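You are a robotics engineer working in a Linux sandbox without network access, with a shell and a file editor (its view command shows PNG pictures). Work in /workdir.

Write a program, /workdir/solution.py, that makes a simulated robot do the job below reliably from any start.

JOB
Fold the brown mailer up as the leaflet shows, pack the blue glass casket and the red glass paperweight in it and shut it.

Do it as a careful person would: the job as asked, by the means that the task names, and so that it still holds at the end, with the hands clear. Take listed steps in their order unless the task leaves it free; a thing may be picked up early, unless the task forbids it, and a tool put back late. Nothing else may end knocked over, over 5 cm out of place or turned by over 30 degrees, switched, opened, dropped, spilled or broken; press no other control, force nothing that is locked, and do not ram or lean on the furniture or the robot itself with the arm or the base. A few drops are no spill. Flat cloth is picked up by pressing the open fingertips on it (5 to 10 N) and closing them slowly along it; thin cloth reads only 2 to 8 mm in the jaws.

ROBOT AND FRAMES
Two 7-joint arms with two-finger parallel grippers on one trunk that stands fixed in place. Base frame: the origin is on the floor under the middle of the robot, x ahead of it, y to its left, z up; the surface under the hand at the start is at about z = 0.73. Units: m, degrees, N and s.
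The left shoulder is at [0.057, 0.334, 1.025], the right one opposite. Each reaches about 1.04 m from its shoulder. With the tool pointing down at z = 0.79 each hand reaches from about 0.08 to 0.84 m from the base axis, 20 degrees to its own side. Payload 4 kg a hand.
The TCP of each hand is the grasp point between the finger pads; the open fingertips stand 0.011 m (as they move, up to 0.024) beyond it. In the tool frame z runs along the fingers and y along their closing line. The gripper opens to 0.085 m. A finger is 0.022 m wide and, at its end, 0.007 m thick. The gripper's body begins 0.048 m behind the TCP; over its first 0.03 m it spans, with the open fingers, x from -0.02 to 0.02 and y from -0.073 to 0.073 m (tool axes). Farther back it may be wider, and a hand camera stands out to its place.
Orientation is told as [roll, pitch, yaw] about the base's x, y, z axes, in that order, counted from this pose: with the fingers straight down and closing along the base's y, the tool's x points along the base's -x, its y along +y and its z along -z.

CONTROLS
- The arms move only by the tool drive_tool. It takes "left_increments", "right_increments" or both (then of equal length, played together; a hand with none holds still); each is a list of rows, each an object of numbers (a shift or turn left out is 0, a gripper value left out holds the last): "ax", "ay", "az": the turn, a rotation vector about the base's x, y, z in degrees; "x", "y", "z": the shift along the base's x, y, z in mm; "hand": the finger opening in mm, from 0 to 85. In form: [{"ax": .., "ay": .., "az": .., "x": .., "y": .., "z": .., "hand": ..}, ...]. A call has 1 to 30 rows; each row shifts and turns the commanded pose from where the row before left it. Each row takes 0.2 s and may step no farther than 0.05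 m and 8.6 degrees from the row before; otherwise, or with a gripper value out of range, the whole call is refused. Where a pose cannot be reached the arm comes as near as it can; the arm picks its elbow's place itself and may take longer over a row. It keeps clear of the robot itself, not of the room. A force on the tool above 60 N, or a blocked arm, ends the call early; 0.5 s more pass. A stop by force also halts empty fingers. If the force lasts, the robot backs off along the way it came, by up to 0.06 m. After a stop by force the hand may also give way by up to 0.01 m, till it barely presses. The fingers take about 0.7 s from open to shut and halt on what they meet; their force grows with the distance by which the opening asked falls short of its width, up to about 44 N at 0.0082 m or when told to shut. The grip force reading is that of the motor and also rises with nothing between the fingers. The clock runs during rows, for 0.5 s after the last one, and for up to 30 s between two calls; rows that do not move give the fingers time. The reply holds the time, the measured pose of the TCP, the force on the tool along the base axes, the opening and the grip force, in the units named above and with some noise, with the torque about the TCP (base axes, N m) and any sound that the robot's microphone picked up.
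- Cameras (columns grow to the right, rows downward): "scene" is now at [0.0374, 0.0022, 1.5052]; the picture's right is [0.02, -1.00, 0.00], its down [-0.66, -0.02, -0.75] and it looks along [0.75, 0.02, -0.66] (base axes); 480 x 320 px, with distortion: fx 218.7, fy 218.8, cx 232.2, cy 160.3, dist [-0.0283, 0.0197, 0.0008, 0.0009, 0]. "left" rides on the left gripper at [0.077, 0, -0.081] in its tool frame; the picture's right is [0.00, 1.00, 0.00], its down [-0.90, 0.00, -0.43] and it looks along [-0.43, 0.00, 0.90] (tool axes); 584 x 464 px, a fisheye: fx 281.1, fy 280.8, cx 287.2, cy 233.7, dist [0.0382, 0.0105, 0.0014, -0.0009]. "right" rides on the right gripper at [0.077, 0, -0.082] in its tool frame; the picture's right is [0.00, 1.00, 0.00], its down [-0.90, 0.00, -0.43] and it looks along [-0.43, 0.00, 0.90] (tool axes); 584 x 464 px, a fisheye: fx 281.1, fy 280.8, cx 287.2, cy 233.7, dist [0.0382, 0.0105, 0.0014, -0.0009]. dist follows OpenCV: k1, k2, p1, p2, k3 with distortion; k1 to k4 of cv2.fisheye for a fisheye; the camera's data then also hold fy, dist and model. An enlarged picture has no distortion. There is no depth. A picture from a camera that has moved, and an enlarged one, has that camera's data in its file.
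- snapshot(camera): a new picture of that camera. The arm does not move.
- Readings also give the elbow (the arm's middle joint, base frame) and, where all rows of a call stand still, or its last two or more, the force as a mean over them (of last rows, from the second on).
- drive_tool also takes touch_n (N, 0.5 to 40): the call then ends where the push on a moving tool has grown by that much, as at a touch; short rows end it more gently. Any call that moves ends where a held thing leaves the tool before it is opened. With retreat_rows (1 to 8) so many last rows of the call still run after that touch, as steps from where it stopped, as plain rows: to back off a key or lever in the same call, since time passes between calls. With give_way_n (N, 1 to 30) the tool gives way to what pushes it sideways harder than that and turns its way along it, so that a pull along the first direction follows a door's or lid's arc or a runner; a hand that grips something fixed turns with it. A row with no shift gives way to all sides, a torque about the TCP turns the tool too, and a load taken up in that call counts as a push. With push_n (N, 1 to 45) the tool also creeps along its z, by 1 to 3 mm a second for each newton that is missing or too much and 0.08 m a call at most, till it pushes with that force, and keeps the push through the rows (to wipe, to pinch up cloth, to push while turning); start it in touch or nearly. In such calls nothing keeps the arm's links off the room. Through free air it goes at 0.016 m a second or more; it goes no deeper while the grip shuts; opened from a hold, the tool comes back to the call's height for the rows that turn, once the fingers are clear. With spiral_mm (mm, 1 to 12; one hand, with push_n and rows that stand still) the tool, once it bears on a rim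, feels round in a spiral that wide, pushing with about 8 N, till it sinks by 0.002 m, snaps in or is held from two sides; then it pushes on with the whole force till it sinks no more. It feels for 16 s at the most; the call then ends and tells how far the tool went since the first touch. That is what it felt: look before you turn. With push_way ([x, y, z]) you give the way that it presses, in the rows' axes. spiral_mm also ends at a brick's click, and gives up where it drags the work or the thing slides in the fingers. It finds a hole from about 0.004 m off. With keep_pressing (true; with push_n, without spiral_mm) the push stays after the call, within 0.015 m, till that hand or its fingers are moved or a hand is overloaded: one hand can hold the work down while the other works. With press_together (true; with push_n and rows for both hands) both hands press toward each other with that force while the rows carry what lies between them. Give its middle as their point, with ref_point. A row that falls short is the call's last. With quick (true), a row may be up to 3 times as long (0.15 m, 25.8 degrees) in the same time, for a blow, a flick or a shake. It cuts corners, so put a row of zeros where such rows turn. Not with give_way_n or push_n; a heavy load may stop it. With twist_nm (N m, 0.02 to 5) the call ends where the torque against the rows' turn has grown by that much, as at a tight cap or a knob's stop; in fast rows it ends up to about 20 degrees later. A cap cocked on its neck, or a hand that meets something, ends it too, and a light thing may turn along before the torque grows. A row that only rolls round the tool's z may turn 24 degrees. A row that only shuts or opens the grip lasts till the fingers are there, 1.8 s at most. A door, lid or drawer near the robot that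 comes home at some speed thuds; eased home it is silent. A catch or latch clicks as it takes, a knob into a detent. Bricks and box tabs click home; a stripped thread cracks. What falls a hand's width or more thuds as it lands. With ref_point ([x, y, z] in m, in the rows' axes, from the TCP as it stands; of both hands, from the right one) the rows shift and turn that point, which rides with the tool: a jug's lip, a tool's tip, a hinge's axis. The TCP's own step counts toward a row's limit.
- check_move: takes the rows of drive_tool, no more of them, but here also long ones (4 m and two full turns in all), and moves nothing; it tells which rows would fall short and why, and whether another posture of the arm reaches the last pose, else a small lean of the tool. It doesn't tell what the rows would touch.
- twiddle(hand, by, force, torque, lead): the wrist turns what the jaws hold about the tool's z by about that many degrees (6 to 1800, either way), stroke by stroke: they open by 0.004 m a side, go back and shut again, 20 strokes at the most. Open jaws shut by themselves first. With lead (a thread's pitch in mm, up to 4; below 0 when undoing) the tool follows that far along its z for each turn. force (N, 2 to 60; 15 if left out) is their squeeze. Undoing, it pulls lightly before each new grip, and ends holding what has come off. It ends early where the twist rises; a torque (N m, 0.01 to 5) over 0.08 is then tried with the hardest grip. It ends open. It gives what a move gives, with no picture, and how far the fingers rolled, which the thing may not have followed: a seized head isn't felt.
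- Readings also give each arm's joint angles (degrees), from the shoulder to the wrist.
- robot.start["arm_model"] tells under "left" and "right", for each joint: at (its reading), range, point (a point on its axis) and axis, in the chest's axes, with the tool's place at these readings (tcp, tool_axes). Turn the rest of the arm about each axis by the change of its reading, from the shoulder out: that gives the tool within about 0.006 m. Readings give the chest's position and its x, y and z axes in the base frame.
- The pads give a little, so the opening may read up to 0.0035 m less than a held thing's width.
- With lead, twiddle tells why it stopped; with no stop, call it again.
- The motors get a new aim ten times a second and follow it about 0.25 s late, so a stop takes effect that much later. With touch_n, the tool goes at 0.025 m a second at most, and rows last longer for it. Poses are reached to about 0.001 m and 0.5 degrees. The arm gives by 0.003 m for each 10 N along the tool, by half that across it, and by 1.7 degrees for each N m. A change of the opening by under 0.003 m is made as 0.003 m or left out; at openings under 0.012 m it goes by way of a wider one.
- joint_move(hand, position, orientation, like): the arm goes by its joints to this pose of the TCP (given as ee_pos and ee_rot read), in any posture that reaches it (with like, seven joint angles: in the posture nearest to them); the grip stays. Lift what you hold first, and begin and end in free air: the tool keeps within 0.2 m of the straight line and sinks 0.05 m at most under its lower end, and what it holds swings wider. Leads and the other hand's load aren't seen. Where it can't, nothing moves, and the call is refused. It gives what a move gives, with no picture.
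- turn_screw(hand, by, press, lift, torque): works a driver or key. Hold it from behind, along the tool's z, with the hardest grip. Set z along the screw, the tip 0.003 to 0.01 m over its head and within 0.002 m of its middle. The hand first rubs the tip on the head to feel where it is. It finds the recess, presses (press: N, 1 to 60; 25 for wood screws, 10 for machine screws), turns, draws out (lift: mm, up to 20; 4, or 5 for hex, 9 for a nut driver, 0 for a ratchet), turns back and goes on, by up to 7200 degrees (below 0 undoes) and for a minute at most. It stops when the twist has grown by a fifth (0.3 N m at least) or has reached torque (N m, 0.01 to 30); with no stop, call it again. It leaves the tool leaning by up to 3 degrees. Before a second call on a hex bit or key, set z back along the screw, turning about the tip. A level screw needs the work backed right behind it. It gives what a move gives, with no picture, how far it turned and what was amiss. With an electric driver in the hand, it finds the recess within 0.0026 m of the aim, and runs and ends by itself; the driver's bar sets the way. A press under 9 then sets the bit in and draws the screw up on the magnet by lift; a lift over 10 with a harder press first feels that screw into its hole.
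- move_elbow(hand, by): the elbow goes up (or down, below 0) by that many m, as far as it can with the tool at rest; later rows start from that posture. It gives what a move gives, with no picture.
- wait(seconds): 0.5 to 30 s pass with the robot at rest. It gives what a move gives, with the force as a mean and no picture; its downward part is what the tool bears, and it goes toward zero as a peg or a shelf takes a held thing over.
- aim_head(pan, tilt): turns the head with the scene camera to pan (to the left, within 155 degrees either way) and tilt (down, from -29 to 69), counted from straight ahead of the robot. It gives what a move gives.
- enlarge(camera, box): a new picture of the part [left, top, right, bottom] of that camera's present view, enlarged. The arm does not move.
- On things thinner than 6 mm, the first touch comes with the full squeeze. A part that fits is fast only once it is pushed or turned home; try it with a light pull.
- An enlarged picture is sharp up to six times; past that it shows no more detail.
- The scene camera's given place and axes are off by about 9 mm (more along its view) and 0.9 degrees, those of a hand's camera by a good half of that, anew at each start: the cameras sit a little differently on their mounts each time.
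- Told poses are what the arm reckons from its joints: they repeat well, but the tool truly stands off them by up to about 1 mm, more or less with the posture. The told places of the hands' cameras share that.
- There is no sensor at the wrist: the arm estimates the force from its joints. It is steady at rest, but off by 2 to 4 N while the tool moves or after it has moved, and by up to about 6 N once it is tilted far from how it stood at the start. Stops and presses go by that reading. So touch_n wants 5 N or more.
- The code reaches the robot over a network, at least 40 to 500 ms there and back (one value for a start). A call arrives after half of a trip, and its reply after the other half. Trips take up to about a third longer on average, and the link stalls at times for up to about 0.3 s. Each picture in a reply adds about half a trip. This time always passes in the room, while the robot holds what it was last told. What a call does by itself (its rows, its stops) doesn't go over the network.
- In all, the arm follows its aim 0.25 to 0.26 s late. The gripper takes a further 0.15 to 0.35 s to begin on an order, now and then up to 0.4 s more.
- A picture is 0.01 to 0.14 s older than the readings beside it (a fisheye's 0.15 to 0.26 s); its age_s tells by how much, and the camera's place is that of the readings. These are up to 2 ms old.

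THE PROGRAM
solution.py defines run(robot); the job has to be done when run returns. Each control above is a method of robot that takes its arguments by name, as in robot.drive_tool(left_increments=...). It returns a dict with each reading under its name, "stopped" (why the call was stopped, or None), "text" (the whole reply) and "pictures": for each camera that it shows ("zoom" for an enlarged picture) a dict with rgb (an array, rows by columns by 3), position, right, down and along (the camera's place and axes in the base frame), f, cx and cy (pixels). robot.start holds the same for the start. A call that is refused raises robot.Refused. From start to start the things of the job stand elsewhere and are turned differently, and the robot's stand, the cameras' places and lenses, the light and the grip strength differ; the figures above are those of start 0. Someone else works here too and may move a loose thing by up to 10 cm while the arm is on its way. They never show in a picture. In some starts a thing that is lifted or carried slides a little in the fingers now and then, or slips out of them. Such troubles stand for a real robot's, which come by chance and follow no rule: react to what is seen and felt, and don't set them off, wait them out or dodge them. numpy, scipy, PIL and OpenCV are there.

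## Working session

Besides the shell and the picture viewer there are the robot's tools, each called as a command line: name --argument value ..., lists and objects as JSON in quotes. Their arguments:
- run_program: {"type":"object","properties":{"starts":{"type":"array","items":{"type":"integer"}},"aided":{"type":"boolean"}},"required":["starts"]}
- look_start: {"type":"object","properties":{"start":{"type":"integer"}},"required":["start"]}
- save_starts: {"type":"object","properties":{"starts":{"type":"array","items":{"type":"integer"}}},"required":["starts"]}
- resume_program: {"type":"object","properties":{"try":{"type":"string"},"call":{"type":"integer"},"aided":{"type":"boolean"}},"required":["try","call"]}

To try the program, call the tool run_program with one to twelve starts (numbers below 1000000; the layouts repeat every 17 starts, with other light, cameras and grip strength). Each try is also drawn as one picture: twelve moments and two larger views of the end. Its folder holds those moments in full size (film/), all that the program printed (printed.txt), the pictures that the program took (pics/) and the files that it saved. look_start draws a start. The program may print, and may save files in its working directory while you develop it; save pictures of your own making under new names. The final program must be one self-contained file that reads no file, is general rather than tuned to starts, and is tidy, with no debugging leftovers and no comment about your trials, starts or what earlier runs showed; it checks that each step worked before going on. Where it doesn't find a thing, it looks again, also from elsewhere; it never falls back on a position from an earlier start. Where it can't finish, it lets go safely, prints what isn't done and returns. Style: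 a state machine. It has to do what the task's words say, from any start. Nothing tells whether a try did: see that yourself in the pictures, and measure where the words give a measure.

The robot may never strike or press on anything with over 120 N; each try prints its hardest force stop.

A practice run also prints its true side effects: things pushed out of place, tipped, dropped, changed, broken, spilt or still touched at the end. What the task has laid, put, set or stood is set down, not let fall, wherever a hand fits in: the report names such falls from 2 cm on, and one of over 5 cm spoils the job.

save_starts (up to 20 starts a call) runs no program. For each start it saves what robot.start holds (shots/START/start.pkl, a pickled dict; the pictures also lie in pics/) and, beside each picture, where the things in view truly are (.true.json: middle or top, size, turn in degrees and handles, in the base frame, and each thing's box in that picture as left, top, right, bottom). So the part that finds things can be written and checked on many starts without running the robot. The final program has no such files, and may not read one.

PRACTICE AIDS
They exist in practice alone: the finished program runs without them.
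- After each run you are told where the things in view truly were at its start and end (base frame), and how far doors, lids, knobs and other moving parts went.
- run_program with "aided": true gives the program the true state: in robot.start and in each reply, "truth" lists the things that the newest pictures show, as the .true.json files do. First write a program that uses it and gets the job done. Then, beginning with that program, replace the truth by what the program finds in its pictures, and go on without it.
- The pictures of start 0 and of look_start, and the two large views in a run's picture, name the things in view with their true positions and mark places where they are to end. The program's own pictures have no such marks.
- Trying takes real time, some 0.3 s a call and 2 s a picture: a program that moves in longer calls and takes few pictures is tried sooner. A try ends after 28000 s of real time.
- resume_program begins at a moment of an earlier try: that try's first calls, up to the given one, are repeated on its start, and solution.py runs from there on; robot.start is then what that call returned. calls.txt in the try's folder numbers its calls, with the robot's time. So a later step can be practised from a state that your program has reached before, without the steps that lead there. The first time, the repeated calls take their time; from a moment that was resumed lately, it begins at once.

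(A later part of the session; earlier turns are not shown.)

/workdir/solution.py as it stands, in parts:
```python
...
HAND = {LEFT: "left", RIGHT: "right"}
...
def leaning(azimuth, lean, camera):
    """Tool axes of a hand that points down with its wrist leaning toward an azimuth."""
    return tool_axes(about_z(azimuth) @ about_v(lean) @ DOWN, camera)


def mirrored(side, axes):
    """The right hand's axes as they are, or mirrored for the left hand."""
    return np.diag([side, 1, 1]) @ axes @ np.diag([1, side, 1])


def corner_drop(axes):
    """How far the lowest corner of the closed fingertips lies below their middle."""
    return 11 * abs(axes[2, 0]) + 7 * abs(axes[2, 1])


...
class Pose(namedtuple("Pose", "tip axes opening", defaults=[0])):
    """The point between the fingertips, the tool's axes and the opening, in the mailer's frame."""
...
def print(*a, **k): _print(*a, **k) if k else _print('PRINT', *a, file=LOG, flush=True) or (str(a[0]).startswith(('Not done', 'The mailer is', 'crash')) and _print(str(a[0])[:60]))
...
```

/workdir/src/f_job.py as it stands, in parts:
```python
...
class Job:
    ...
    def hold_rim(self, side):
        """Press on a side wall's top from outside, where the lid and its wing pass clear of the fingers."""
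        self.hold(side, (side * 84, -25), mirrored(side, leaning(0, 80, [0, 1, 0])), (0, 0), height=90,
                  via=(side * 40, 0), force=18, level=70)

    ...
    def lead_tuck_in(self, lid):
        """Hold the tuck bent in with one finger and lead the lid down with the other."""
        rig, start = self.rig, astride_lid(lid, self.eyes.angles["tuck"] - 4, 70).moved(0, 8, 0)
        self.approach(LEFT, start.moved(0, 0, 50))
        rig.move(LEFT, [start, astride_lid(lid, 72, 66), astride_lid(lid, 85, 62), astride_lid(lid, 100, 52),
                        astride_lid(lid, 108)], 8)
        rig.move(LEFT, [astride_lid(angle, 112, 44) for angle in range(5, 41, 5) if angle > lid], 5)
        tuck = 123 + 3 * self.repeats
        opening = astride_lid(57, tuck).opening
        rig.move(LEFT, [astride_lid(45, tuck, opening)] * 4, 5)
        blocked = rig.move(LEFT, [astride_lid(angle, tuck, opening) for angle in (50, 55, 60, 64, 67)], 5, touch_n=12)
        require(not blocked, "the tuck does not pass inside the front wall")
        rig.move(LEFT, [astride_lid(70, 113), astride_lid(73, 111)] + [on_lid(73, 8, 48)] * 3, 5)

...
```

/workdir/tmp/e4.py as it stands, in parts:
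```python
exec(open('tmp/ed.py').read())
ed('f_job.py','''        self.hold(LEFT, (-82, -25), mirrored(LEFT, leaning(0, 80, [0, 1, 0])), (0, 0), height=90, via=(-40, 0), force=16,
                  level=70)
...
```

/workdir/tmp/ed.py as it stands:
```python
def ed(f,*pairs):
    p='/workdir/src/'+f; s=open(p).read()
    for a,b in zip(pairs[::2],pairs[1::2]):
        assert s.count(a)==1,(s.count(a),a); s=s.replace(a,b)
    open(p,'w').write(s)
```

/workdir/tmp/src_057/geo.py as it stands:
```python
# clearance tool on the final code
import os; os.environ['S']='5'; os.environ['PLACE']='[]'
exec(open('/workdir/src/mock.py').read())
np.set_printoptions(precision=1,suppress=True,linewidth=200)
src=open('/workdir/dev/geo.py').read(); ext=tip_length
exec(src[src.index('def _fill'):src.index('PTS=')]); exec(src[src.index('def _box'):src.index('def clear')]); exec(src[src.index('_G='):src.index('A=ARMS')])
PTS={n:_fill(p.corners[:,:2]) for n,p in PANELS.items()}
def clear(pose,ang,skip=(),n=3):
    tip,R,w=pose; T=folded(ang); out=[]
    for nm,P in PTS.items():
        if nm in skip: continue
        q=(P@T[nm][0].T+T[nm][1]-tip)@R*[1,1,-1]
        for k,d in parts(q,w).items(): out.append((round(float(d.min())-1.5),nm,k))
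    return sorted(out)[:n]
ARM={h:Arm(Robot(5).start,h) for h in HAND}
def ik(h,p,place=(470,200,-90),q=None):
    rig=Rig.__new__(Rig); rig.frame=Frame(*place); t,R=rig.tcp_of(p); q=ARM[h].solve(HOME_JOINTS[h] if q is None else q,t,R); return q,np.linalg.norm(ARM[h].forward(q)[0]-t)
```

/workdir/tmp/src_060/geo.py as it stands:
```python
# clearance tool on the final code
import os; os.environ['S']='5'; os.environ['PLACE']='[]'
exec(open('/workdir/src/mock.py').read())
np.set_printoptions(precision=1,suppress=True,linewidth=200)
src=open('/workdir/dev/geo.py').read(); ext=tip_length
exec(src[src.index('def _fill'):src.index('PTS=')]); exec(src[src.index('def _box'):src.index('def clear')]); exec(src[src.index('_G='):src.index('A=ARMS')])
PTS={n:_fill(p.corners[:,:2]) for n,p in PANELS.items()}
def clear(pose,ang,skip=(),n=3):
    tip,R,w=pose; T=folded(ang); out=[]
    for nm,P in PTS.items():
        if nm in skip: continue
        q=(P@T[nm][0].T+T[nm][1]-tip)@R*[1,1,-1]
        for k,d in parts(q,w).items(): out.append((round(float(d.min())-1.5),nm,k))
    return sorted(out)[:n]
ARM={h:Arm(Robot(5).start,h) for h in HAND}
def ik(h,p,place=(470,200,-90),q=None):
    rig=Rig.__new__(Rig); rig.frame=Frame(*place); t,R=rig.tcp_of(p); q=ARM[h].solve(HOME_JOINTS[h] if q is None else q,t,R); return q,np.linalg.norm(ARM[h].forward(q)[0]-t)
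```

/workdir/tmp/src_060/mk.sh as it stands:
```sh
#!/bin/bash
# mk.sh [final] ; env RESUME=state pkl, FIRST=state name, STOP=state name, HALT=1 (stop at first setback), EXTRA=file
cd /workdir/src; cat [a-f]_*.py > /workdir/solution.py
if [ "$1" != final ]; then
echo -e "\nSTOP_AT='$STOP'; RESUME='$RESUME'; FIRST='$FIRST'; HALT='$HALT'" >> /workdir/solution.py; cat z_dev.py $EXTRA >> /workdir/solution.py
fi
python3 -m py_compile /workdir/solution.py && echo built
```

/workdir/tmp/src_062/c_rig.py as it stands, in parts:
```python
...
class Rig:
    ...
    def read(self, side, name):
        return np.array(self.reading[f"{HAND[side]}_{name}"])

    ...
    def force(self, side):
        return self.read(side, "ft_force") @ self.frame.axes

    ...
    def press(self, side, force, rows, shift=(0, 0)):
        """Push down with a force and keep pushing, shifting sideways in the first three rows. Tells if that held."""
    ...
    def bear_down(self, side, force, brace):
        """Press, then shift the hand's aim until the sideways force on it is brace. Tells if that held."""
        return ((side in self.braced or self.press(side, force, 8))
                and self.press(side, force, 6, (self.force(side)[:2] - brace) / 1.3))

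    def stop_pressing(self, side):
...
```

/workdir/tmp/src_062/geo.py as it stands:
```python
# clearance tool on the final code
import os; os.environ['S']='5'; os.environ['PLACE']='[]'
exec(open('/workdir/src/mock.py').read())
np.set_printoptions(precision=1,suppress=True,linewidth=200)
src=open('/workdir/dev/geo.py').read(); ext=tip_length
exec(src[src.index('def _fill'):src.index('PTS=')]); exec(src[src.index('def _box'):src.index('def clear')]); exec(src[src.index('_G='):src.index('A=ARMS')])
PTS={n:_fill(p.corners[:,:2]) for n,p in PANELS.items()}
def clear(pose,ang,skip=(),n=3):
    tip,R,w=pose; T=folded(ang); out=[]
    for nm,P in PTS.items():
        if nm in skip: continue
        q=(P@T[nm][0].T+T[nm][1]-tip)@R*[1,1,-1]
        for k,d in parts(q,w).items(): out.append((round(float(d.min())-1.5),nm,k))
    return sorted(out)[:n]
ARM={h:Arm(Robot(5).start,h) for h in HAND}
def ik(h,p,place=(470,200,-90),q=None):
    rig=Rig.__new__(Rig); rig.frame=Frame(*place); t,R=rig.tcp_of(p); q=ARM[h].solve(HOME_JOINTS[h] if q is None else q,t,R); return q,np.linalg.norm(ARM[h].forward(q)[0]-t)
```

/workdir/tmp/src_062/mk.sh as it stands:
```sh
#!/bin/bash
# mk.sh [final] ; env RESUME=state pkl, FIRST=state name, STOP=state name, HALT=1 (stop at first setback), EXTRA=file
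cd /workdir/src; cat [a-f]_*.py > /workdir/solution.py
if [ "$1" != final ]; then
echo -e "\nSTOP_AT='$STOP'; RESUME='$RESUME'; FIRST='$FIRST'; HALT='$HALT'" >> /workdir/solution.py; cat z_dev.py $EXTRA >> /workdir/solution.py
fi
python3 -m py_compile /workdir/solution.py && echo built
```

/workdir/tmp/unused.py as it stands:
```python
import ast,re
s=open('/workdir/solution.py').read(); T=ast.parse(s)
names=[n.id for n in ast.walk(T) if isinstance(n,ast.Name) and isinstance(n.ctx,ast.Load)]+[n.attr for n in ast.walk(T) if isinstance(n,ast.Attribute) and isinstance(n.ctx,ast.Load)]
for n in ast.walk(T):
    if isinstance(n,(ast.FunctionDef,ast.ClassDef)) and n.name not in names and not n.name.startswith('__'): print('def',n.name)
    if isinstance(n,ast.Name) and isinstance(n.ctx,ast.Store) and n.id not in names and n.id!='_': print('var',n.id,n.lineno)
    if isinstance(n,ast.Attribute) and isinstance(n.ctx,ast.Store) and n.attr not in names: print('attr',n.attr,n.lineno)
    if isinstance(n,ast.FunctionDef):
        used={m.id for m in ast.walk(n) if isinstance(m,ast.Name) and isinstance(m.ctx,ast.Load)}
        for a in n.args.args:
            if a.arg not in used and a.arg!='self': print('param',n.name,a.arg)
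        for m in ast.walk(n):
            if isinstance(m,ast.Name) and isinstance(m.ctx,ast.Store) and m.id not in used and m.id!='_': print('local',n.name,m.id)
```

```bash
cd /workdir && cat > tmp/e5.py <<'E'
exec(open('tmp/ed.py').read())
ed('c_rig.py','''        """Press, then shift the hand's aim until the sideways force on it is brace. Tells if that held."""
        return ((side in self.braced or self.press(side, force, 8))
                and self.press(side, force, 6, (self.force(side)[:2] - brace) / 1.3))
''','''        """Press, then shift the hand's aim until the sideways force on it is brace, if given. Tells if that held."""
        return ((side in self.braced or self.press(side, force, 8))
                and (brace is None or self.press(side, force, 6, (self.force(side)[:2] - brace) / 1.3)))
''')
ed('f_job.py','[0, 1, 0])), (0, 0), height=90,\n                  via','[0, 1, 0])), None, height=90,\n                  via','tuck = 123 + 3 * self.repeats','tuck = 122 + 3 * self.repeats')
E
python3 tmp/e5.py; grep -n -B14 -A12 -m1 "stops so far" runs/063_start61/log.txt | cut -c1-330; grep -h "seat_tabs" runs/060*/log.txt runs/063*/log.txt | grep -i "stop \|heard" | sed -E 's/q[-0-9\/]* //; s/STOP.*(changed|above).*heard/T heard/' | cut -c1-150 | head -50
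```

```text
266-  roll_in:1488 743 r[65 1 63] F[2 0 1] w65 e1 q-8/-7/-8/-41 beR=89 feR=89 iR=30 oR=88 tR=60 | 87.9 60.5 29.5 tab u16.6 z75.5 g1 w64.8
267-  roll_in:1492 746 r[69 1 50] F[1 0 -1] w50 e8 q7/-11/4/-42 iR=36 tR=79 | 88.8 78.7 35.7 tab u20.2 z44.0 g0 w49.6 STOP stopped in row 6 (right hand): the held thing left the tool; the commanded pose is now the
268-  roll_in:1492 747 r[72 2 41] F[4 1 1] w41 e2 q14/-11/10/-44 iR=42 oR=90 tR=90 | 90.3 89.5 42.4 tab u30.5 z23.5 g1 w40.8
269-  roll_in:1492 749 r[79 2 34] F[5 0 3] w23 e2 q23/-8/23/-47 iR=67 tR=93 | 90.4 92.7 67.0 tab u57.8 z4.7 g4 w23.2
270-  roll_in:1492 752 r[85 3 41] F[3 -1 -4] w14 e3 q27/-6/30/-49 iR=101 tR=72 | 89.9 72.0 100.8 tab u73.3 z3.6 g2 w13.6 STOP stopped in row 6 (right hand): the held thing left the tool; the commanded pose is now the
271-  roll_in:1492 753 r[85 3 41] F[5 -1 -4] w13 e2 q27/-6/30/-49 | 90.3 71.2 101.6 tab u73.4 z3.6 g2 w13.2
272-  drop_tabs:1515 755 r[87 2 44] F[3 0 -5] w10 e2 q27/-6/31/-49 iR=110 tR=69 | 90.3 68.7 109.6 tab u80.0 z3.4 g14 w10.0
273-  drop_tabs:1515 756 r[87 2 45] F[2 1 -10] w9 e5 q27/-6/32/-49 | 90.3 69.1 110.9 tab u82.0 z3.4 g12 w9.2
274-  drop_tabs:1519 759 r[87 2 43] F[10 -6 15] w10 e12 q28/-6/31/-50 iR=101 tR=80 | 90.4 79.7 100.6 tab u82.1 z2.2 g13 w9.6 heard: click, click
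275-  drop_tabs:1523 761 r[85 2 35] F[1 0 0] w14 e1 q28/-6/30/-50 ba=88 | 89.7 79.9 99.4 tab u80.9 z2.2 g0 w14.0
276-  roll_in:1501 763 r[86 -24 98] F[1 0 -2] w26 e0 q30/-4/37/-51 | 89.7 79.9 99.4 tab u80.9 z2.2 g0 w26.0
277-  seat_tabs:1530 765 r[83 3 101] F[0 -1 0] w0 e1 q31/-3/46/-51 | 89.7 79.9 99.4 tab u80.9 z2.2 g24 w0.0
278-  seat_tabs:1532 767 r[83 5 85] F[1 -2 0] w0 e1 q31/-3/44/-52 | 89.7 79.9 99.4 tab u80.9 z2.2 g23 w0.0
279-  seat_tabs:1534 770 r[80 5 73] F[2 -1 5] w0 e16 q31/-3/42/-53 iR=86 tR=93 | 90.2 93.3 86.4 tab u81.3 z0.6 g23 w0.0 STOP stopped in row 11 (right hand): the force on the tool changed by as much as was asked; the
280:  seat_tabs:1535 771 r[80 6 74] F[1 1 0] w0 e28 q31/-3/42/-53 | 89.6 92.9 86.5 tab u80.9 z0.7 g24 w0.0 STOP stopped in row 2 (left hand): the force on the tool passed its limit at 60 N (the readings stops so far: 1, the hardest at 60 N
281-FAIL roll the right side in roll_in Setback('stopped in row 2 (left hand): the force on the tool passed its limit at 60 N (the readings are from after the stop); the commanded pose is now the measured one')
282-PRINT roll the right side in: stopped in row 2 (left hand): the force on the tool passed its limit at 60 N (the readings are from after the stop); the commanded pose is now the measured one
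283-  withdraw:1205 772 r[73 -26 148] F[2 -1 -3] w0 e1 q33/-1/51/-54 stops so far: 1, the hardest at 60 N
284-  withdraw:1205 775 r[74 -27 258] F[1 0 1] w0 e2 q33/1/67/-52 stops so far: 1, the hardest at 60 N
285-  withdraw:1205 780 JM r[604 -111 246] F[1 1 0] w0 e538 q6/0/64/13 stops so far: 1, the hardest at 60 N
286-  let_go:1187 782 l[-2 1 40] F[2 -1 0] w0 e1 q6/-54/36/-56 stops so far: 1, the hardest at 60 N
287-  withdraw:1205 783 l[-35 -1 114] F[1 -2 1] w0 e1 q12/-43/47/-65 stops so far: 1, the hardest at 60 N
288-  withdraw:1205 785 l[-35 -2 259] F[2 -2 1] w0 e1 q17/-31/68/-84 stops so far: 1, the hardest at 60 N
289-  withdraw:1205 792 JM l[-334 -41 246] F[2 -1 1] w0 e291 q-21/6/67/25 stops so far: 1, the hardest at 60 N
290-  check_side_home:1542 795 l[-21 -70 215] F[1 -1 1] w0 e1 q-38/11/48/-34 stops so far: 1, the hardest at 60 N
291-  check_side_home:1542 796 ELBOW l[-21 -70 215] F[1 -1 1] w0 e1 q-38/11/48/-34 stops so far: 1, the hardest at 60 N
292-  check_side_home:1542 800 l[-298 -70 215] F[2 0 2] w0 e2 q-18/-3/48/32 stops so far: 1, the hardest at 60 N
  seat_tabs:1517 734 r[81 5 74] F[0 -3 1] w0 e17 iR=86 tR=93 | 89.9 92.9 86.5 tab u80.9 z0.7 g22 w0.0 STOP stopped in row 10 (right hand): the force o
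  seat_tabs:1517 858 l[-80 5 73] F[-2 -2 6] w0 e15 iL=86 tL=95 | 89.6 94.8 85.5 tab u82.0 z0.5 g21 w0.0 STOP stopped in row 10 (left hand): the force 
  seat_tabs:1517 878 l[-83 4 74] F[0 0 6] w0 e17 iL=86 tL=94 | 89.6 93.5 86.3 tab u81.4 z0.6 g20 w0.0 STOP stopped in row 9 (left hand): the force on 
  seat_tabs:1517 857 l[-81 5 73] F[2 -1 5] w0 e15 iL=86 tL=95 | 89.6 94.8 85.6 tab u82.1 z0.5 g30 w0.0 STOP stopped in row 9 (left hand): the force on
  seat_tabs:1517 891 l[-83 4 74] F[2 1 1] w0 e16 iL=86 tL=94 | 89.6 93.7 85.7 tab u80.9 z0.6 g24 w0.0 STOP stopped in row 9 (left hand): the force on 
  seat_tabs:1517 907 l[-80 4 73] F[2 -2 3] w0 e16 iL=86 tL=95 | 89.6 94.8 85.6 tab u82.1 z0.5 g16 w0.0 STOP stopped in row 9 (left hand): the force on
  seat_tabs:1517 875 l[-81 5 73] F[0 0 6] w0 e15 iL=86 tL=94 | 89.6 93.6 85.8 tab u80.9 z0.6 g33 w0.0 STOP stopped in row 9 (left hand): the force on 
  seat_tabs:1517 912 l[-81 4 73] F[0 0 6] w0 e16 iL=86 tL=95 | 89.6 94.8 85.6 tab u82.1 z0.5 g24 w0.0 STOP stopped in row 9 (left hand): the force on 
  seat_tabs:1517 904 l[-83 4 74] F[1 -1 3] w0 e16 iL=86 tL=93 | 89.6 93.1 86.3 tab u80.9 z0.7 g19 w0.0 STOP stopped in row 9 (left hand): the force on
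  seat_tabs:1517 911 l[-81 5 73] F[3 0 3] w0 e15 ba=89 iL=86 tL=95 | 89.6 94.8 85.5 tab u82.0 z0.5 g33 w0.0 STOP stopped in row 9 (left hand): the for
  seat_tabs:1517 1001 l[-83 5 74] F[1 -2 6] w0 e16 iL=86 tL=94 | 89.6 93.6 86.3 tab u81.5 z0.6 g17 w0.0 STOP stopped in row 9 (left hand): the force o
  seat_tabs:1517 865 l[-81 4 73] F[3 -2 4] w0 e16 iL=86 tL=95 | 89.6 94.8 85.5 tab u82.0 z0.5 g28 w0.0 STOP stopped in row 9 (left hand): the force on
  seat_tabs:1517 800 r[82 5 74] F[-3 -2 4] w0 e17 iR=86 tR=93 | 89.6 92.9 86.5 tab u80.9 z0.7 g18 w0.0 STOP stopped in row 11 (right hand): the force 
  seat_tabs:1517 929 l[-80 5 73] F[2 3 4] w0 e15 iL=86 tL=95 | 89.6 94.7 85.6 tab u82.0 z0.5 g17 w0.0 STOP stopped in row 9 (left hand): the force on 
  seat_tabs:1534 941 l[-81 5 73] F[1 -2 7] w0 e15 iL=86 tL=95 | 89.6 94.8 85.5 tab u82.0 z0.5 g20 w0.0 STOP stopped in row 10 (left hand): the force o
  seat_tabs:1534 946 l[-81 3 73] F[2 -2 5] w0 e15 iL=86 tL=95 | 89.6 94.8 85.6 tab u82.1 z0.5 g33 w0.0 STOP stopped in row 10 (left hand): the force o
  seat_tabs:1534 770 r[80 5 73] F[2 -1 5] w0 e16 iR=86 tR=93 | 90.2 93.3 86.4 tab u81.3 z0.6 g23 w0.0 STOP stopped in row 11 (right hand): the force o
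  seat_tabs:1535 771 r[80 6 74] F[1 1 0] w0 e28 | 89.6 92.9 86.5 tab u80.9 z0.7 g24 w0.0 STOP stopped in row 2 (left hand): the force on the tool pass
  seat_tabs:1534 913 l[-79 5 73] F[3 -1 5] w0 e16 iL=86 tL=94 | 89.6 94.1 85.6 tab u81.3 z0.6 g23 w0.0 STOP stopped in row 9 (left hand): the force on
  seat_tabs:1534 772 r[82 5 74] F[1 3 1] w0 e17 iR=86 tR=93 | 89.6 92.9 86.5 tab u80.9 z0.7 g33 w0.0 STOP stopped in row 10 (right hand): the force on
  seat_tabs:1534 898 l[-81 5 73] F[0 -1 4] w0 e16 iL=86 tL=94 | 89.6 93.6 85.8 tab u80.9 z0.6 g31 w0.0 STOP stopped in row 9 (left hand): the force on
```

```bash
cd /workdir; cat > tmp/g.py <<'E'
exec(open('/workdir/src/geo.py').read())
for place in ((475,130,-83),(475,200,-83),(490,168,-82),(535,130,-87),(535,230,-87),(480,260,-83),(560,260,-87)):
  for s in HAND:
    ax=mirrored(s, leaning(0, 80, [0,1,0])); h=Pose(np.array([s*84,-25,70+corner_drop(ax)]),ax,0); q,e=ik(s,h,place); print(place,s,q.round(),round(e))
print(ARM[1].limits)
E
python3 tmp/g.py; grep -h "check_near" runs/060*/log.txt runs/063*/log.txt | grep SEE | cut -c20-55 | tr '\n' ' '; src/mk.sh final; python3 tmp/unused.py; awk 'length>120' solution.py; cp solution.py tmp/final_068.py; rm -rf tmp/src_068; cp -r src tmp/src_068; diff tmp/final_062.py solution.py | grep -c '^[<>]'
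```

```text
(475, 130, -83) -1 [-50.  73. -25. 110. -50.  60.  76.] 0
(475, 130, -83) 1 [-16.  76. -33. 101. -67.  51.  74.] 0
(475, 200, -83) -1 [-54.  72. -22. 102. -43.  70.  70.] 0
(475, 200, -83) 1 [-10.  79. -38.  98. -72.  45.  75.] 0
(490, 168, -82) -1 [-52.  73. -24. 105. -47.  65.  72.] 0
(490, 168, -82) 1 [-12.  78. -35.  95. -67.  50.  69.] 0
(535, 130, -87) -1 [-43.  75. -27.  94. -46.  67.  63.] 0
(535, 130, -87) 1 [-16.  77. -34.  95. -68.  51.  69.] 0
(535, 230, -87) -1 [-49.  76. -23.  83. -40.  81.  58.] 0
(535, 230, -87) 1 [ -7.  81. -41.  90. -73.  41.  70.] 0
(480, 260, -83) -1 [-57.  73. -20.  93. -39.  78.  66.] 0
(480, 260, -83) 1 [ -4.  81. -43.  93. -74.  40.  73.] 0
(560, 260, -87) -1 [-49.  78. -23.  74. -39.  86.  54.] 1
(560, 260, -87) 1 [ -4.  82. -42.  83. -70.  41.  64.] 0
[[-173. -124. -173.    4. -173. -115. -173.]
 [ 173.  124.  173.  143.  173.  115.  173.]]
543 at [471.  169.8 -83. ] moved [-4 543 at [546.1 129.7 -87.3] moved [-3 543 at [473.9 130.1 -83.1] moved [-1 543 at [475.4 181.2 -82.5] moved [0. 543 at [471.4 178.3 -83.4] moved [-3 543 at [470.6 129.2 -83.5] moved [-4 543 at [483.6 139.2 -83.4] moved [-1 543 at [473.8 131.4 -82.7] moved [-1 543 at [473.5 139.9 -82.4] moved [-1 543 at [537.  149.7 -86.8] moved [-3 543 at [475.1 130.6 -82.6] moved [0. 543 at [485.4 130.7 -84.1] moved [-4 562 at [482.3 169.1 -82.9] moved [-2 562 at [482.3 170.5 -83.4] moved [-2 562 at [473.4 132.3 -83. ] moved [-1 562 at [473.5 140.5 -82.7] moved [-1 built
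def run
107
```

run_program --starts '[112,113,114,115,116,117,118,119,120,121,122,123]' --aided false

```text
start 112: the program ran to its end; ended at 1371 s after 633 calls; force stops 0; side effects: none; picture: runs/068_start112/film.png
truly, at the start (base frame, m): brown mailer middle [0.472, 0.171, 0.731], turned -88.0 degrees; blue glass casket middle [0.527, -0.222, 0.752], turned 30.0 degrees; brown mailer inside top [0.476, 0.171, 0.733], turned -88.0 degrees; red glass paperweight middle [0.569, -0.319, 0.75], turned -72.0 degrees; brown mailer left outer wall middle [0.467, 0.293, 0.731], turned to -0.0 degrees (shut 90.0, open 0.0); brown mailer left wall top middle [0.465, 0.331, 0.731], turned to 0.0 degrees (shut 90.0, open 0.0); brown mailer left back ear middle [0.557, 0.284, 0.731], turned to 0.0 degrees (shut 90.0, open 0.0); brown mailer left front ear middle [0.378, 0.277, 0.731], turned to -0.0 degrees (shut 90.0, open 0.0); brown mailer back wall middle [0.563, 0.175, 0.731], turned to -0.0 degrees (shut 90.0, open 0.0); brown mailer left inner wall middle [0.464, 0.367, 0.731], turned to 0.0 degrees (shut 90.0, open 0.0); brown mailer front wall middle [0.382, 0.167, 0.731], turned to 0.0 degrees (shut 90.0, open 0.0); brown mailer left lid wing middle [0.647, 0.28, 0.731], turned to 0.0 degrees (shut 90.0, open 0.0); brown mailer lid middle [0.651, 0.178, 0.731], turned to -0.0 degrees (shut 90.0, open 0.0); brown mailer right inner wall middle [0.48, -0.026, 0.731], turned to 0.0 degrees (shut 90.0, open 0.0); order board middle [0.545, -0.264, 0.735], turned 24.0 degrees; brown mailer right outer wall middle [0.477, 0.048, 0.731], turned to -0.0 degrees (shut 90.0, open 0.0)
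truly, at the end (base frame, m): brown mailer middle [0.475, 0.127, 0.731], turned -89.0 degrees; order board middle [0.545, -0.264, 0.735], turned 24.0 degrees; brown mailer left wall top middle [0.475, 0.212, 0.799], turned to 92.1 degrees (shut 90.0, open 0.0); brown mailer left front ear middle [0.443, 0.211, 0.764], turned to 89.5 degrees (shut 90.0, open 0.0); brown mailer left outer wall middle [0.475, 0.215, 0.766], turned to 89.6 degrees (shut 90.0, open 0.0); brown mailer left inner wall middle [0.475, 0.208, 0.766], turned to 87.3 degrees (shut 90.0, open 0.0); brown mailer left lid wing middle [0.476, 0.204, 0.772], turned to 89.1 degrees (shut 90.0, open 0.0); blue glass wheel middle [0.551, -0.716, 0.748], turned 90.0 degrees
truly, parts that move: brown mailer left outer wall turns from 90 (shut) to 0 (open) degrees: -0 at the start, -0 to 90.4 on the way, 89.6 at the end; brown mailer left wall top turns from 90 (shut) to 0 (open) degrees: 0 at the start, -0.4 to 99.4 on the way, 92.1 at the end; brown mailer left back ear turns from 90 (shut) to 0 (open) degrees: 0 at the start, -28.6 to 149.2 on the way, 89.5 at the end; brown mailer left front ear turns from 90 (shut) to 0 (open) degrees: -0 at the start, -31.5 to 146.5 on the way, 89.5 at the end; brown mailer back wall turns from 90 (shut) to 0 (open) degrees: -0 at the start, -0 to 148.6 on the way, 91 at the end; brown mailer left inner wall turns from 90 (shut) to 0 (open) degrees: 0 at the start, 0 to 110.6 on the way, 87.3 at the end; brown mailer front wall turns from 90 (shut) to 0 (open) degrees: 0 at the start, 0 to 149.6 on the way, 89.3 at the end; brown mailer left lid wing turns from 90 (shut) to 0 (open) degrees: 0 at the start, -10.8 to 153.8 on the way, 89.1 at the end
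The mailer is folded, packed and shut.

start 113: the program ran to its end; ended at 1500 s after 651 calls; force stops 0; side effects: none; picture: runs/068_start113/film.png
truly, at the start (base frame, m): brown mailer middle [0.403, 0.205, 0.731], turned -86.0 degrees; blue glass casket middle [0.549, -0.255, 0.752], turned -157.0 degrees; brown mailer inside top [0.407, 0.205, 0.733], turned -86.0 degrees; red glass paperweight middle [0.518, -0.155, 0.75], turned 101.0 degrees; brown mailer back wall middle [0.494, 0.212, 0.731], turned to -0.0 degrees (shut 90.0, open 0.0); brown mailer lid middle [0.582, 0.218, 0.731], turned to -0.0 degrees (shut 90.0, open 0.0); brown mailer left back ear middle [0.484, 0.321, 0.731], turned to 0.0 degrees (shut 90.0, open 0.0); brown mailer left lid wing middle [0.574, 0.32, 0.731], turned to 0.0 degrees (shut 90.0, open 0.0); brown mailer right back ear middle [0.5, 0.102, 0.731], turned to 0.0 degrees (shut 90.0, open 0.0); brown mailer left outer wall middle [0.394, 0.327, 0.731], turned to -0.0 degrees (shut 90.0, open 0.0); brown mailer right lid wing middle [0.59, 0.116, 0.731], turned to 0.0 degrees (shut 90.0, open 0.0); brown mailer right outer wall middle [0.412, 0.083, 0.731], turned to -0.0 degrees (shut 90.0, open 0.0); brown mailer left wall top middle [0.391, 0.364, 0.731], turned to 0.0 degrees (shut 90.0, open 0.0); brown mailer tuck flap middle [0.667, 0.225, 0.731], turned to -0.0 degrees (shut 90.0, open 0.0); brown mailer front wall middle [0.313, 0.198, 0.731], turned to 0.0 degrees (shut 90.0, open 0.0); order board middle [0.536, -0.212, 0.735], turned -163.0 degrees
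truly, at the end (base frame, m): brown mailer middle [0.472, 0.129, 0.731], turned -87.0 degrees; blue glass wheel middle [0.501, -0.616, 0.748], turned 90.0 degrees; order board middle [0.536, -0.212, 0.735], turned -163.0 degrees; brown mailer left wall top middle [0.468, 0.214, 0.799], turned to 91.3 degrees (shut 90.0, open 0.0); brown mailer left outer wall middle [0.468, 0.218, 0.766], turned to 89.6 degrees (shut 90.0, open 0.0); brown mailer left front ear middle [0.436, 0.213, 0.764], turned to 89.5 degrees (shut 90.0, open 0.0); brown mailer left inner wall middle [0.468, 0.21, 0.766], turned to 88.1 degrees (shut 90.0, open 0.0); brown mailer left lid wing middle [0.47, 0.207, 0.772], turned to 89.1 degrees (shut 90.0, open 0.0); kaleidoscope barrel middle [0.499, -0.752, 0.795], turned -82.0 degrees; red glass wheel middle [0.645, -0.616, 0.748], turned 170.0 degrees; wheel board middle [0.573, -0.68, 0.741], turned -90.0 degrees
truly, parts that move: brown mailer back wall turns from 90 (shut) to 0 (open) degrees: -0 at the start, -0 to 149.3 on the way, 91 at the end; brown mailer lid turns from 90 (shut) to 0 (open) degrees: -0 at the start, -2.9 to 91.4 on the way, 91.4 at the end; brown mailer left back ear turns from 90 (shut) to 0 (open) degrees: 0 at the start, -31.2 to 149 on the way, 89.5 at the end; brown mailer left lid wing turns from 90 (shut) to 0 (open) degrees: 0 at the start, -10.3 to 150.5 on the way, 89.1 at the end; brown mailer right back ear turns from 90 (shut) to 0 (open) degrees: 0 at the start, -31.2 to 144.3 on the way, 89.5 at the end; brown mailer left outer wall turns from 90 (shut) to 0 (open) degrees: -0 at the start, -0 to 90.4 on the way, 89.6 at the end; brown mailer right lid wing turns from 90 (shut) to 0 (open) degrees: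 0 at the start, 0 to 146.7 on the way, 88.3 at the end; brown mailer right outer wall turns from 90 (shut) to 0 (open) degrees: -0 at the start, -0.5 to 90.7 on the way, 89.6 at the end
lay the blank square: the blank does not yet lie square
The mailer is folded, packed and shut.

start 114: the program ran to its end; ended at 1258 s after 626 calls; force stops 1, the hardest at 60 N; side effects: none; picture: runs/068_start114/film.png
truly, at the start (base frame, m): brown mailer middle [0.455, 0.184, 0.731], turned -91.0 degrees; blue glass casket middle [0.563, -0.207, 0.752], turned -166.0 degrees; brown mailer inside top [0.459, 0.184, 0.733], turned -91.0 degrees; red glass paperweight middle [0.549, -0.103, 0.75], turned 92.0 degrees; brown mailer left outer wall middle [0.456, 0.307, 0.731], turned to -0.0 degrees (shut 90.0, open 0.0); brown mailer left back ear middle [0.545, 0.293, 0.731], turned to 0.0 degrees (shut 90.0, open 0.0); brown mailer left wall top middle [0.457, 0.344, 0.731], turned to 0.0 degrees (shut 90.0, open 0.0); brown mailer back wall middle [0.545, 0.183, 0.731], turned to -0.0 degrees (shut 90.0, open 0.0); brown mailer left front ear middle [0.367, 0.296, 0.731], turned to -0.0 degrees (shut 90.0, open 0.0); brown mailer left inner wall middle [0.457, 0.381, 0.731], turned to 0.0 degrees (shut 90.0, open 0.0); brown mailer front wall middle [0.364, 0.186, 0.731], turned to 0.0 degrees (shut 90.0, open 0.0); brown mailer left lid wing middle [0.635, 0.284, 0.731], turned to 0.0 degrees (shut 90.0, open 0.0); brown mailer lid middle [0.634, 0.182, 0.731], turned to -0.0 degrees (shut 90.0, open 0.0); order board middle [0.557, -0.162, 0.735], turned -172.0 degrees; brown mailer right inner wall middle [0.452, -0.012, 0.731], turned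 to 0.0 degrees (shut 90.0, open 0.0); brown mailer right back ear middle [0.542, 0.073, 0.731], turned to 0.0 degrees (shut 90.0, open 0.0)
truly, at the end (base frame, m): brown mailer middle [0.445, 0.19, 0.731], turned -90.0 degrees; blue glass casket middle [0.563, -0.207, 0.752], turned -166.0 degrees; brown mailer inside top [0.449, 0.19, 0.733], turned -90.0 degrees; red glass paperweight middle [0.549, -0.103, 0.75], turned 92.0 degrees; brown mailer left inner wall middle [0.446, 0.387, 0.732], turned to -0.2 degrees (shut 90.0, open 0.0); blue glass wheel middle [0.501, -0.566, 0.748], turned 90.0 degrees; brown mailer left lid wing middle [0.548, 0.292, 0.846], turned to 1.6 degrees (shut 90.0, open 0.0); brown mailer left wall top middle [0.446, 0.35, 0.732], turned to -0.3 degrees (shut 90.0, open 0.0); brown mailer left front ear middle [0.41, 0.278, 0.767], turned to 84.3 degrees (shut 90.0, open 0.0); brown mailer left outer wall middle [0.446, 0.312, 0.732], turned to 0.3 degrees (shut 90.0, open 0.0); brown mailer left back ear middle [0.491, 0.277, 0.771], turned to 85.1 degrees (shut 90.0, open 0.0); kaleidoscope barrel middle [0.499, -0.702, 0.795], turned -82.0 degrees; order board middle [0.557, -0.162, 0.735], turned -172.0 degrees; wheel board middle [0.573, -0.63, 0.741], turned -90.0 degrees; brown mailer tuck flap middle [0.581, 0.189, 0.924], turned to 0.0 degrees (shut 90.0, open 0.0); red glass wheel middle [0.645, -0.566, 0.748], turned 170.0 degrees
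truly, parts that move: brown mailer left outer wall turns from 90 (shut) to 0 (open) degrees: -0 at the start, -0 to 2.3 on the way, 0.3 at the end; brown mailer left back ear turns from 90 (shut) to 0 (open) degrees: 0 at the start, -33.6 to 149.8 on the way, 85.1 at the end; brown mailer left wall top turns from 90 (shut) to 0 (open) degrees: 0 at the start, -0.3 to 0 on the way, -0.3 at the end; brown mailer back wall turns from 90 (shut) to 0 (open) degrees: -0 at the start, -0 to 149.9 on the way, 68 at the end; brown mailer left front ear turns from 90 (shut) to 0 (open) degrees: -0 at the start, -29.4 to 148.4 on the way, 84.3 at the end; brown mailer left inner wall turns from 90 (shut) to 0 (open) degrees: 0 at the start, -0.2 to 0 on the way, -0.2 at the end; brown mailer front wall turns from 90 (shut) to 0 (open) degrees: 0 at the start, 0 to 149.1 on the way, 83.2 at the end; brown mailer left lid wing turns from 90 (shut) to 0 (open) degrees: 0 at the start, -10.8 to 67.5 on the way, 1.6 at the end
lay the blank square: the blank does not yet lie square
square the walls: it found no way there; nothing moved
square the walls: a wall leans outward
roll the right side in: stopped in row 7 (left hand): the force on the tool passed its limit at 60 N (the readings are from after the stop); the commanded pose is now the measured one
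roll the right side in: the side wall sprang open
roll the right side in: the side wall sprang open
roll the right side in: the side wall sprang open
roll the right side in: the side wall sprang open
Not done: roll the right side in, lift the left side, crease the left side, roll the left side in, draw the box near, pack the casket, pack the paperweight, fold the tuck, fold the right wing, fold the left wing, stand the lid up, shut the lid

start 115: the program ran to its end; ended at 1083 s after 575 calls; force stops 0; side effects: none; picture: runs/068_start115/film.png
truly, at the start (base frame, m): brown mailer middle [0.621, 0.246, 0.731], turned -56.0 degrees; blue glass casket middle [0.663, -0.1, 0.752], turned 22.0 degrees; brown mailer inside top [0.625, 0.248, 0.733], turned -56.0 degrees; red glass paperweight middle [0.692, -0.201, 0.75], turned -80.0 degrees; order board middle [0.675, -0.143, 0.735], turned 16.0 degrees; brown mailer left front ear middle [0.486, 0.288, 0.731], turned to -0.0 degrees (shut 90.0, open 0.0); brown mailer left wall top middle [0.532, 0.379, 0.731], turned to 0.0 degrees (shut 90.0, open 0.0); brown mailer left outer wall middle [0.553, 0.348, 0.731], turned to -0.0 degrees (shut 90.0, open 0.0); brown mailer left inner wall middle [0.512, 0.409, 0.731], turned to 0.0 degrees (shut 90.0, open 0.0); brown mailer front wall middle [0.547, 0.196, 0.731], turned to 0.0 degrees (shut 90.0, open 0.0); brown mailer left back ear middle [0.634, 0.387, 0.731], turned to 0.0 degrees (shut 90.0, open 0.0); brown mailer back wall middle [0.697, 0.297, 0.731], turned to -0.0 degrees (shut 90.0, open 0.0); brown mailer right front ear middle [0.609, 0.105, 0.731], turned to -0.0 degrees (shut 90.0, open 0.0); brown mailer right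 outer wall middle [0.69, 0.145, 0.731], turned to -0.0 degrees (shut 90.0, open 0.0); brown mailer left lid wing middle [0.713, 0.431, 0.731], turned to 0.0 degrees (shut 90.0, open 0.0); brown mailer right inner wall middle [0.731, 0.083, 0.731], turned to 0.0 degrees (shut 90.0, open 0.0)
truly, at the end (base frame, m): brown mailer middle [0.548, 0.212, 0.731], turned -86.0 degrees; blue glass casket middle [0.663, -0.1, 0.752], turned 22.0 degrees; brown mailer inside top [0.552, 0.212, 0.733], turned -86.0 degrees; red glass paperweight middle [0.692, -0.201, 0.75], turned -80.0 degrees; brown mailer left inner wall middle [0.534, 0.408, 0.732], turned to -0.1 degrees (shut 90.0, open 0.0); brown mailer left lid wing middle [0.611, 0.319, 0.854], turned to 1.6 degrees (shut 90.0, open 0.0); brown mailer left wall top middle [0.536, 0.371, 0.732], turned to -0.1 degrees (shut 90.0, open 0.0); brown mailer left front ear middle [0.506, 0.297, 0.767], turned to 82.9 degrees (shut 90.0, open 0.0); brown mailer left outer wall middle [0.539, 0.334, 0.732], turned to 0.1 degrees (shut 90.0, open 0.0); brown mailer left back ear middle [0.577, 0.302, 0.767], turned to 83.8 degrees (shut 90.0, open 0.0); brown mailer tuck flap middle [0.628, 0.218, 0.938], turned to 0.0 degrees (shut 90.0, open 0.0); brown mailer lid middle [0.619, 0.217, 0.854], turned to 0.5 degrees (shut 90.0, open 0.0); brown mailer front wall middle [0.488, 0.207, 0.765], turned to 83.5 degrees (shut 90.0, open 0.0); blue glass wheel middle [0.701, -0.566, 0.748], turned 90.0 degrees
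truly, parts that move: brown mailer left front ear turns from 90 (shut) to 0 (open) degrees: -0 at the start, -27.9 to 146.3 on the way, 82.9 at the end; brown mailer left wall top turns from 90 (shut) to 0 (open) degrees: 0 at the start, -0.1 to 0 on the way, -0.1 at the end; brown mailer left outer wall turns from 90 (shut) to 0 (open) degrees: -0 at the start, -0 to 0.7 on the way, 0.1 at the end; brown mailer left inner wall turns from 90 (shut) to 0 (open) degrees: 0 at the start, -0.1 to 0 on the way, -0.1 at the end; brown mailer front wall turns from 90 (shut) to 0 (open) degrees: 0 at the start, 0 to 148.7 on the way, 83.5 at the end; brown mailer left back ear turns from 90 (shut) to 0 (open) degrees: 0 at the start, -27.2 to 145.7 on the way, 83.8 at the end; brown mailer back wall turns from 90 (shut) to 0 (open) degrees: -0 at the start, -0 to 147.8 on the way, 83 at the end; brown mailer right front ear turns from 90 (shut) to 0 (open) degrees: -0 at the start, -27.9 to 148.3 on the way, 82 at the end
roll the right side in: the side wall sprang open
roll the right side in: the side wall sprang open
roll the right side in: the side wall sprang open
roll the right side in: the side wall sprang open
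Not done: roll the right side in, lift the left side, crease the left side, roll the left side in, draw the box near, pack the casket, pack the paperweight, fold the tuck, fold the right wing, fold the left wing, stand the lid up, shut the lid

start 116: the program ran to its end; ended at 1503 s after 676 calls; force stops 1, the hardest at 60 N; side effects: none; picture: runs/068_start116/film.png
truly, at the start (base frame, m): brown mailer middle [0.399, 0.079, 0.731], turned -58.0 degrees; blue glass casket middle [0.539, -0.22, 0.752], turned -71.0 degrees; brown mailer inside top [0.403, 0.081, 0.733], turned -58.0 degrees; red glass paperweight middle [0.437, -0.245, 0.75], turned -173.0 degrees; brown mailer lid middle [0.551, 0.175, 0.731], turned to -0.0 degrees (shut 90.0, open 0.0); brown mailer back wall middle [0.476, 0.127, 0.731], turned to -0.0 degrees (shut 90.0, open 0.0); brown mailer left lid wing middle [0.496, 0.261, 0.731], turned to 0.0 degrees (shut 90.0, open 0.0); order board middle [0.495, -0.231, 0.735], turned -77.0 degrees; brown mailer left back ear middle [0.415, 0.219, 0.731], turned to 0.0 degrees (shut 90.0, open 0.0); brown mailer tuck flap middle [0.623, 0.22, 0.731], turned to -0.0 degrees (shut 90.0, open 0.0); brown mailer right lid wing middle [0.605, 0.088, 0.731], turned to 0.0 degrees (shut 90.0, open 0.0); brown mailer right back ear middle [0.533, 0.033, 0.731], turned to 0.0 degrees (shut 90.0, open 0.0); brown mailer right inner wall middle [0.505, -0.087, 0.731], turned to 0.0 degrees (shut 90.0, open 0.0); brown mailer left outer wall middle [0.333, 0.182, 0.731], turned to -0.0 degrees (shut 90.0, open 0.0); brown mailer right wall top middle [0.485, -0.056, 0.731], turned to 0.0 degrees (shut 90.0, open 0.0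); brown mailer left wall top middle [0.313, 0.213, 0.731], turned to -0.0 degrees (shut 90.0, open 0.0)
truly, at the end (base frame, m): brown mailer middle [0.469, 0.129, 0.731], turned -87.0 degrees; order board middle [0.495, -0.231, 0.735], turned -77.0 degrees; brown mailer left wall top middle [0.465, 0.214, 0.799], turned to 91.9 degrees (shut 90.0, open 0.0); brown mailer left outer wall middle [0.465, 0.217, 0.766], turned to 89.6 degrees (shut 90.0, open 0.0); brown mailer left front ear middle [0.433, 0.212, 0.764], turned to 89.5 degrees (shut 90.0, open 0.0); brown mailer left lid wing middle [0.467, 0.206, 0.772], turned to 89.1 degrees (shut 90.0, open 0.0); brown mailer left inner wall middle [0.465, 0.21, 0.766], turned to 87.5 degrees (shut 90.0, open 0.0); blue glass wheel middle [0.501, -0.716, 0.748], turned 90.0 degrees
truly, parts that move: brown mailer lid turns from 90 (shut) to 0 (open) degrees: -0 at the start, -2.9 to 91.4 on the way, 91.3 at the end; brown mailer back wall turns from 90 (shut) to 0 (open) degrees: -0 at the start, -0 to 148.6 on the way, 91 at the end; brown mailer left lid wing turns from 90 (shut) to 0 (open) degrees: 0 at the start, -10.6 to 151.8 on the way, 89.1 at the end; brown mailer left back ear turns from 90 (shut) to 0 (open) degrees: 0 at the start, -28.6 to 149.6 on the way, 89.5 at the end; brown mailer tuck flap turns from 90 (shut) to 0 (open) degrees: -0 at the start, -0.5 to 121.1 on the way, 88.3 at the end; brown mailer right lid wing turns from 90 (shut) to 0 (open) degrees: 0 at the start, 0 to 148 on the way, 88.3 at the end; brown mailer right back ear turns from 90 (shut) to 0 (open) degrees: 0 at the start, -28.6 to 144.8 on the way, 89.5 at the end; brown mailer right inner wall turns from 90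 (shut) to 0 (open) degrees: 0 at the start, 0 to 110.2 on the way, 86.2 at the end
lift the left side: stopped in row 4 (left hand): the force on the tool passed its limit at 60 N (the readings are from after the stop); the commanded pose is now the measured one
lift the left side: the side wall stayed down
The mailer is folded, packed and shut.

start 117: the program ran to its end; ended at 1346 s after 654 calls; force stops 0; side effects: none; picture: runs/068_start117/film.png
truly, at the start (base frame, m): brown mailer middle [0.583, 0.133, 0.732], turned -115.0 degrees; blue glass casket middle [0.677, -0.206, 0.752], turned -84.0 degrees; brown mailer inside top [0.587, 0.132, 0.733], turned -115.0 degrees; red glass paperweight middle [0.572, -0.206, 0.75], turned 174.0 degrees; order board middle [0.632, -0.206, 0.735], turned -90.0 degrees; brown mailer right inner wall middle [0.501, -0.045, 0.732], turned to 0.0 degrees (shut 90.0, open 0.0); brown mailer right wall top middle [0.517, -0.012, 0.732], turned to 0.0 degrees (shut 90.0, open 0.0); brown mailer right outer wall middle [0.532, 0.022, 0.732], turned to -0.0 degrees (shut 90.0, open 0.0); brown mailer right back ear middle [0.618, -0.004, 0.732], turned to -0.0 degrees (shut 90.0, open 0.0); brown mailer right lid wing middle [0.704, -0.035, 0.732], turned to -0.0 degrees (shut 90.0, open 0.0); brown mailer front wall middle [0.501, 0.171, 0.732], turned to -0.0 degrees (shut 90.0, open 0.0); brown mailer right front ear middle [0.456, 0.07, 0.732], turned to -0.0 degrees (shut 90.0, open 0.0); brown mailer left front ear middle [0.548, 0.27, 0.732], turned to -0.0 degrees (shut 90.0, open 0.0); brown mailer back wall middle [0.666, 0.095, 0.732], turned to -0.0 degrees (shut 90.0, open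 0.0); brown mailer left outer wall middle [0.634, 0.245, 0.732], turned to -0.0 degrees (shut 90.0, open 0.0); brown mailer lid middle [0.746, 0.058, 0.732], turned to 0.0 degrees (shut 90.0, open 0.0)
truly, at the end (base frame, m): brown mailer middle [0.477, 0.135, 0.731], turned -82.0 degrees; brown mailer left wall top middle [0.465, 0.219, 0.799], turned to 91.5 degrees (shut 90.0, open 0.0); brown mailer left outer wall middle [0.464, 0.222, 0.766], turned to 89.6 degrees (shut 90.0, open 0.0); blue glass wheel middle [0.601, -0.616, 0.748], turned 90.0 degrees; brown mailer left front ear middle [0.433, 0.214, 0.764], turned to 89.5 degrees (shut 90.0, open 0.0); brown mailer left lid wing middle [0.467, 0.211, 0.772], turned to 89.1 degrees (shut 90.0, open 0.0); brown mailer left inner wall middle [0.465, 0.215, 0.766], turned to 87.9 degrees (shut 90.0, open 0.0); order board middle [0.632, -0.206, 0.735], turned -90.0 degrees
truly, parts that move: brown mailer right inner wall turns from 90 (shut) to 0 (open) degrees: 0 at the start, 0 to 109.7 on the way, 89.4 at the end; brown mailer right wall top turns from 90 (shut) to 0 (open) degrees: 0 at the start, -1 to 94 on the way, 90 at the end; brown mailer right outer wall turns from 90 (shut) to 0 (open) degrees: -0 at the start, -1.2 to 91.9 on the way, 89.6 at the end; brown mailer right back ear turns from 90 (shut) to 0 (open) degrees: -0 at the start, -30.1 to 148.3 on the way, 89.5 at the end; brown mailer right lid wing turns from 90 (shut) to 0 (open) degrees: -0 at the start, -0 to 151.1 on the way, 89.1 at the end; brown mailer front wall turns from 90 (shut) to 0 (open) degrees: -0 at the start, -0 to 148.4 on the way, 89.4 at the end; brown mailer right front ear turns from 90 (shut) to 0 (open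) degrees: -0 at the start, -27.8 to 149.5 on the way, 89.5 at the end; brown mailer left front ear turns from 90 (shut) to 0 (open) degrees: -0 at the start, -27.8 to 146.6 on the way, 89.5 at the end
The mailer is folded, packed and shut.

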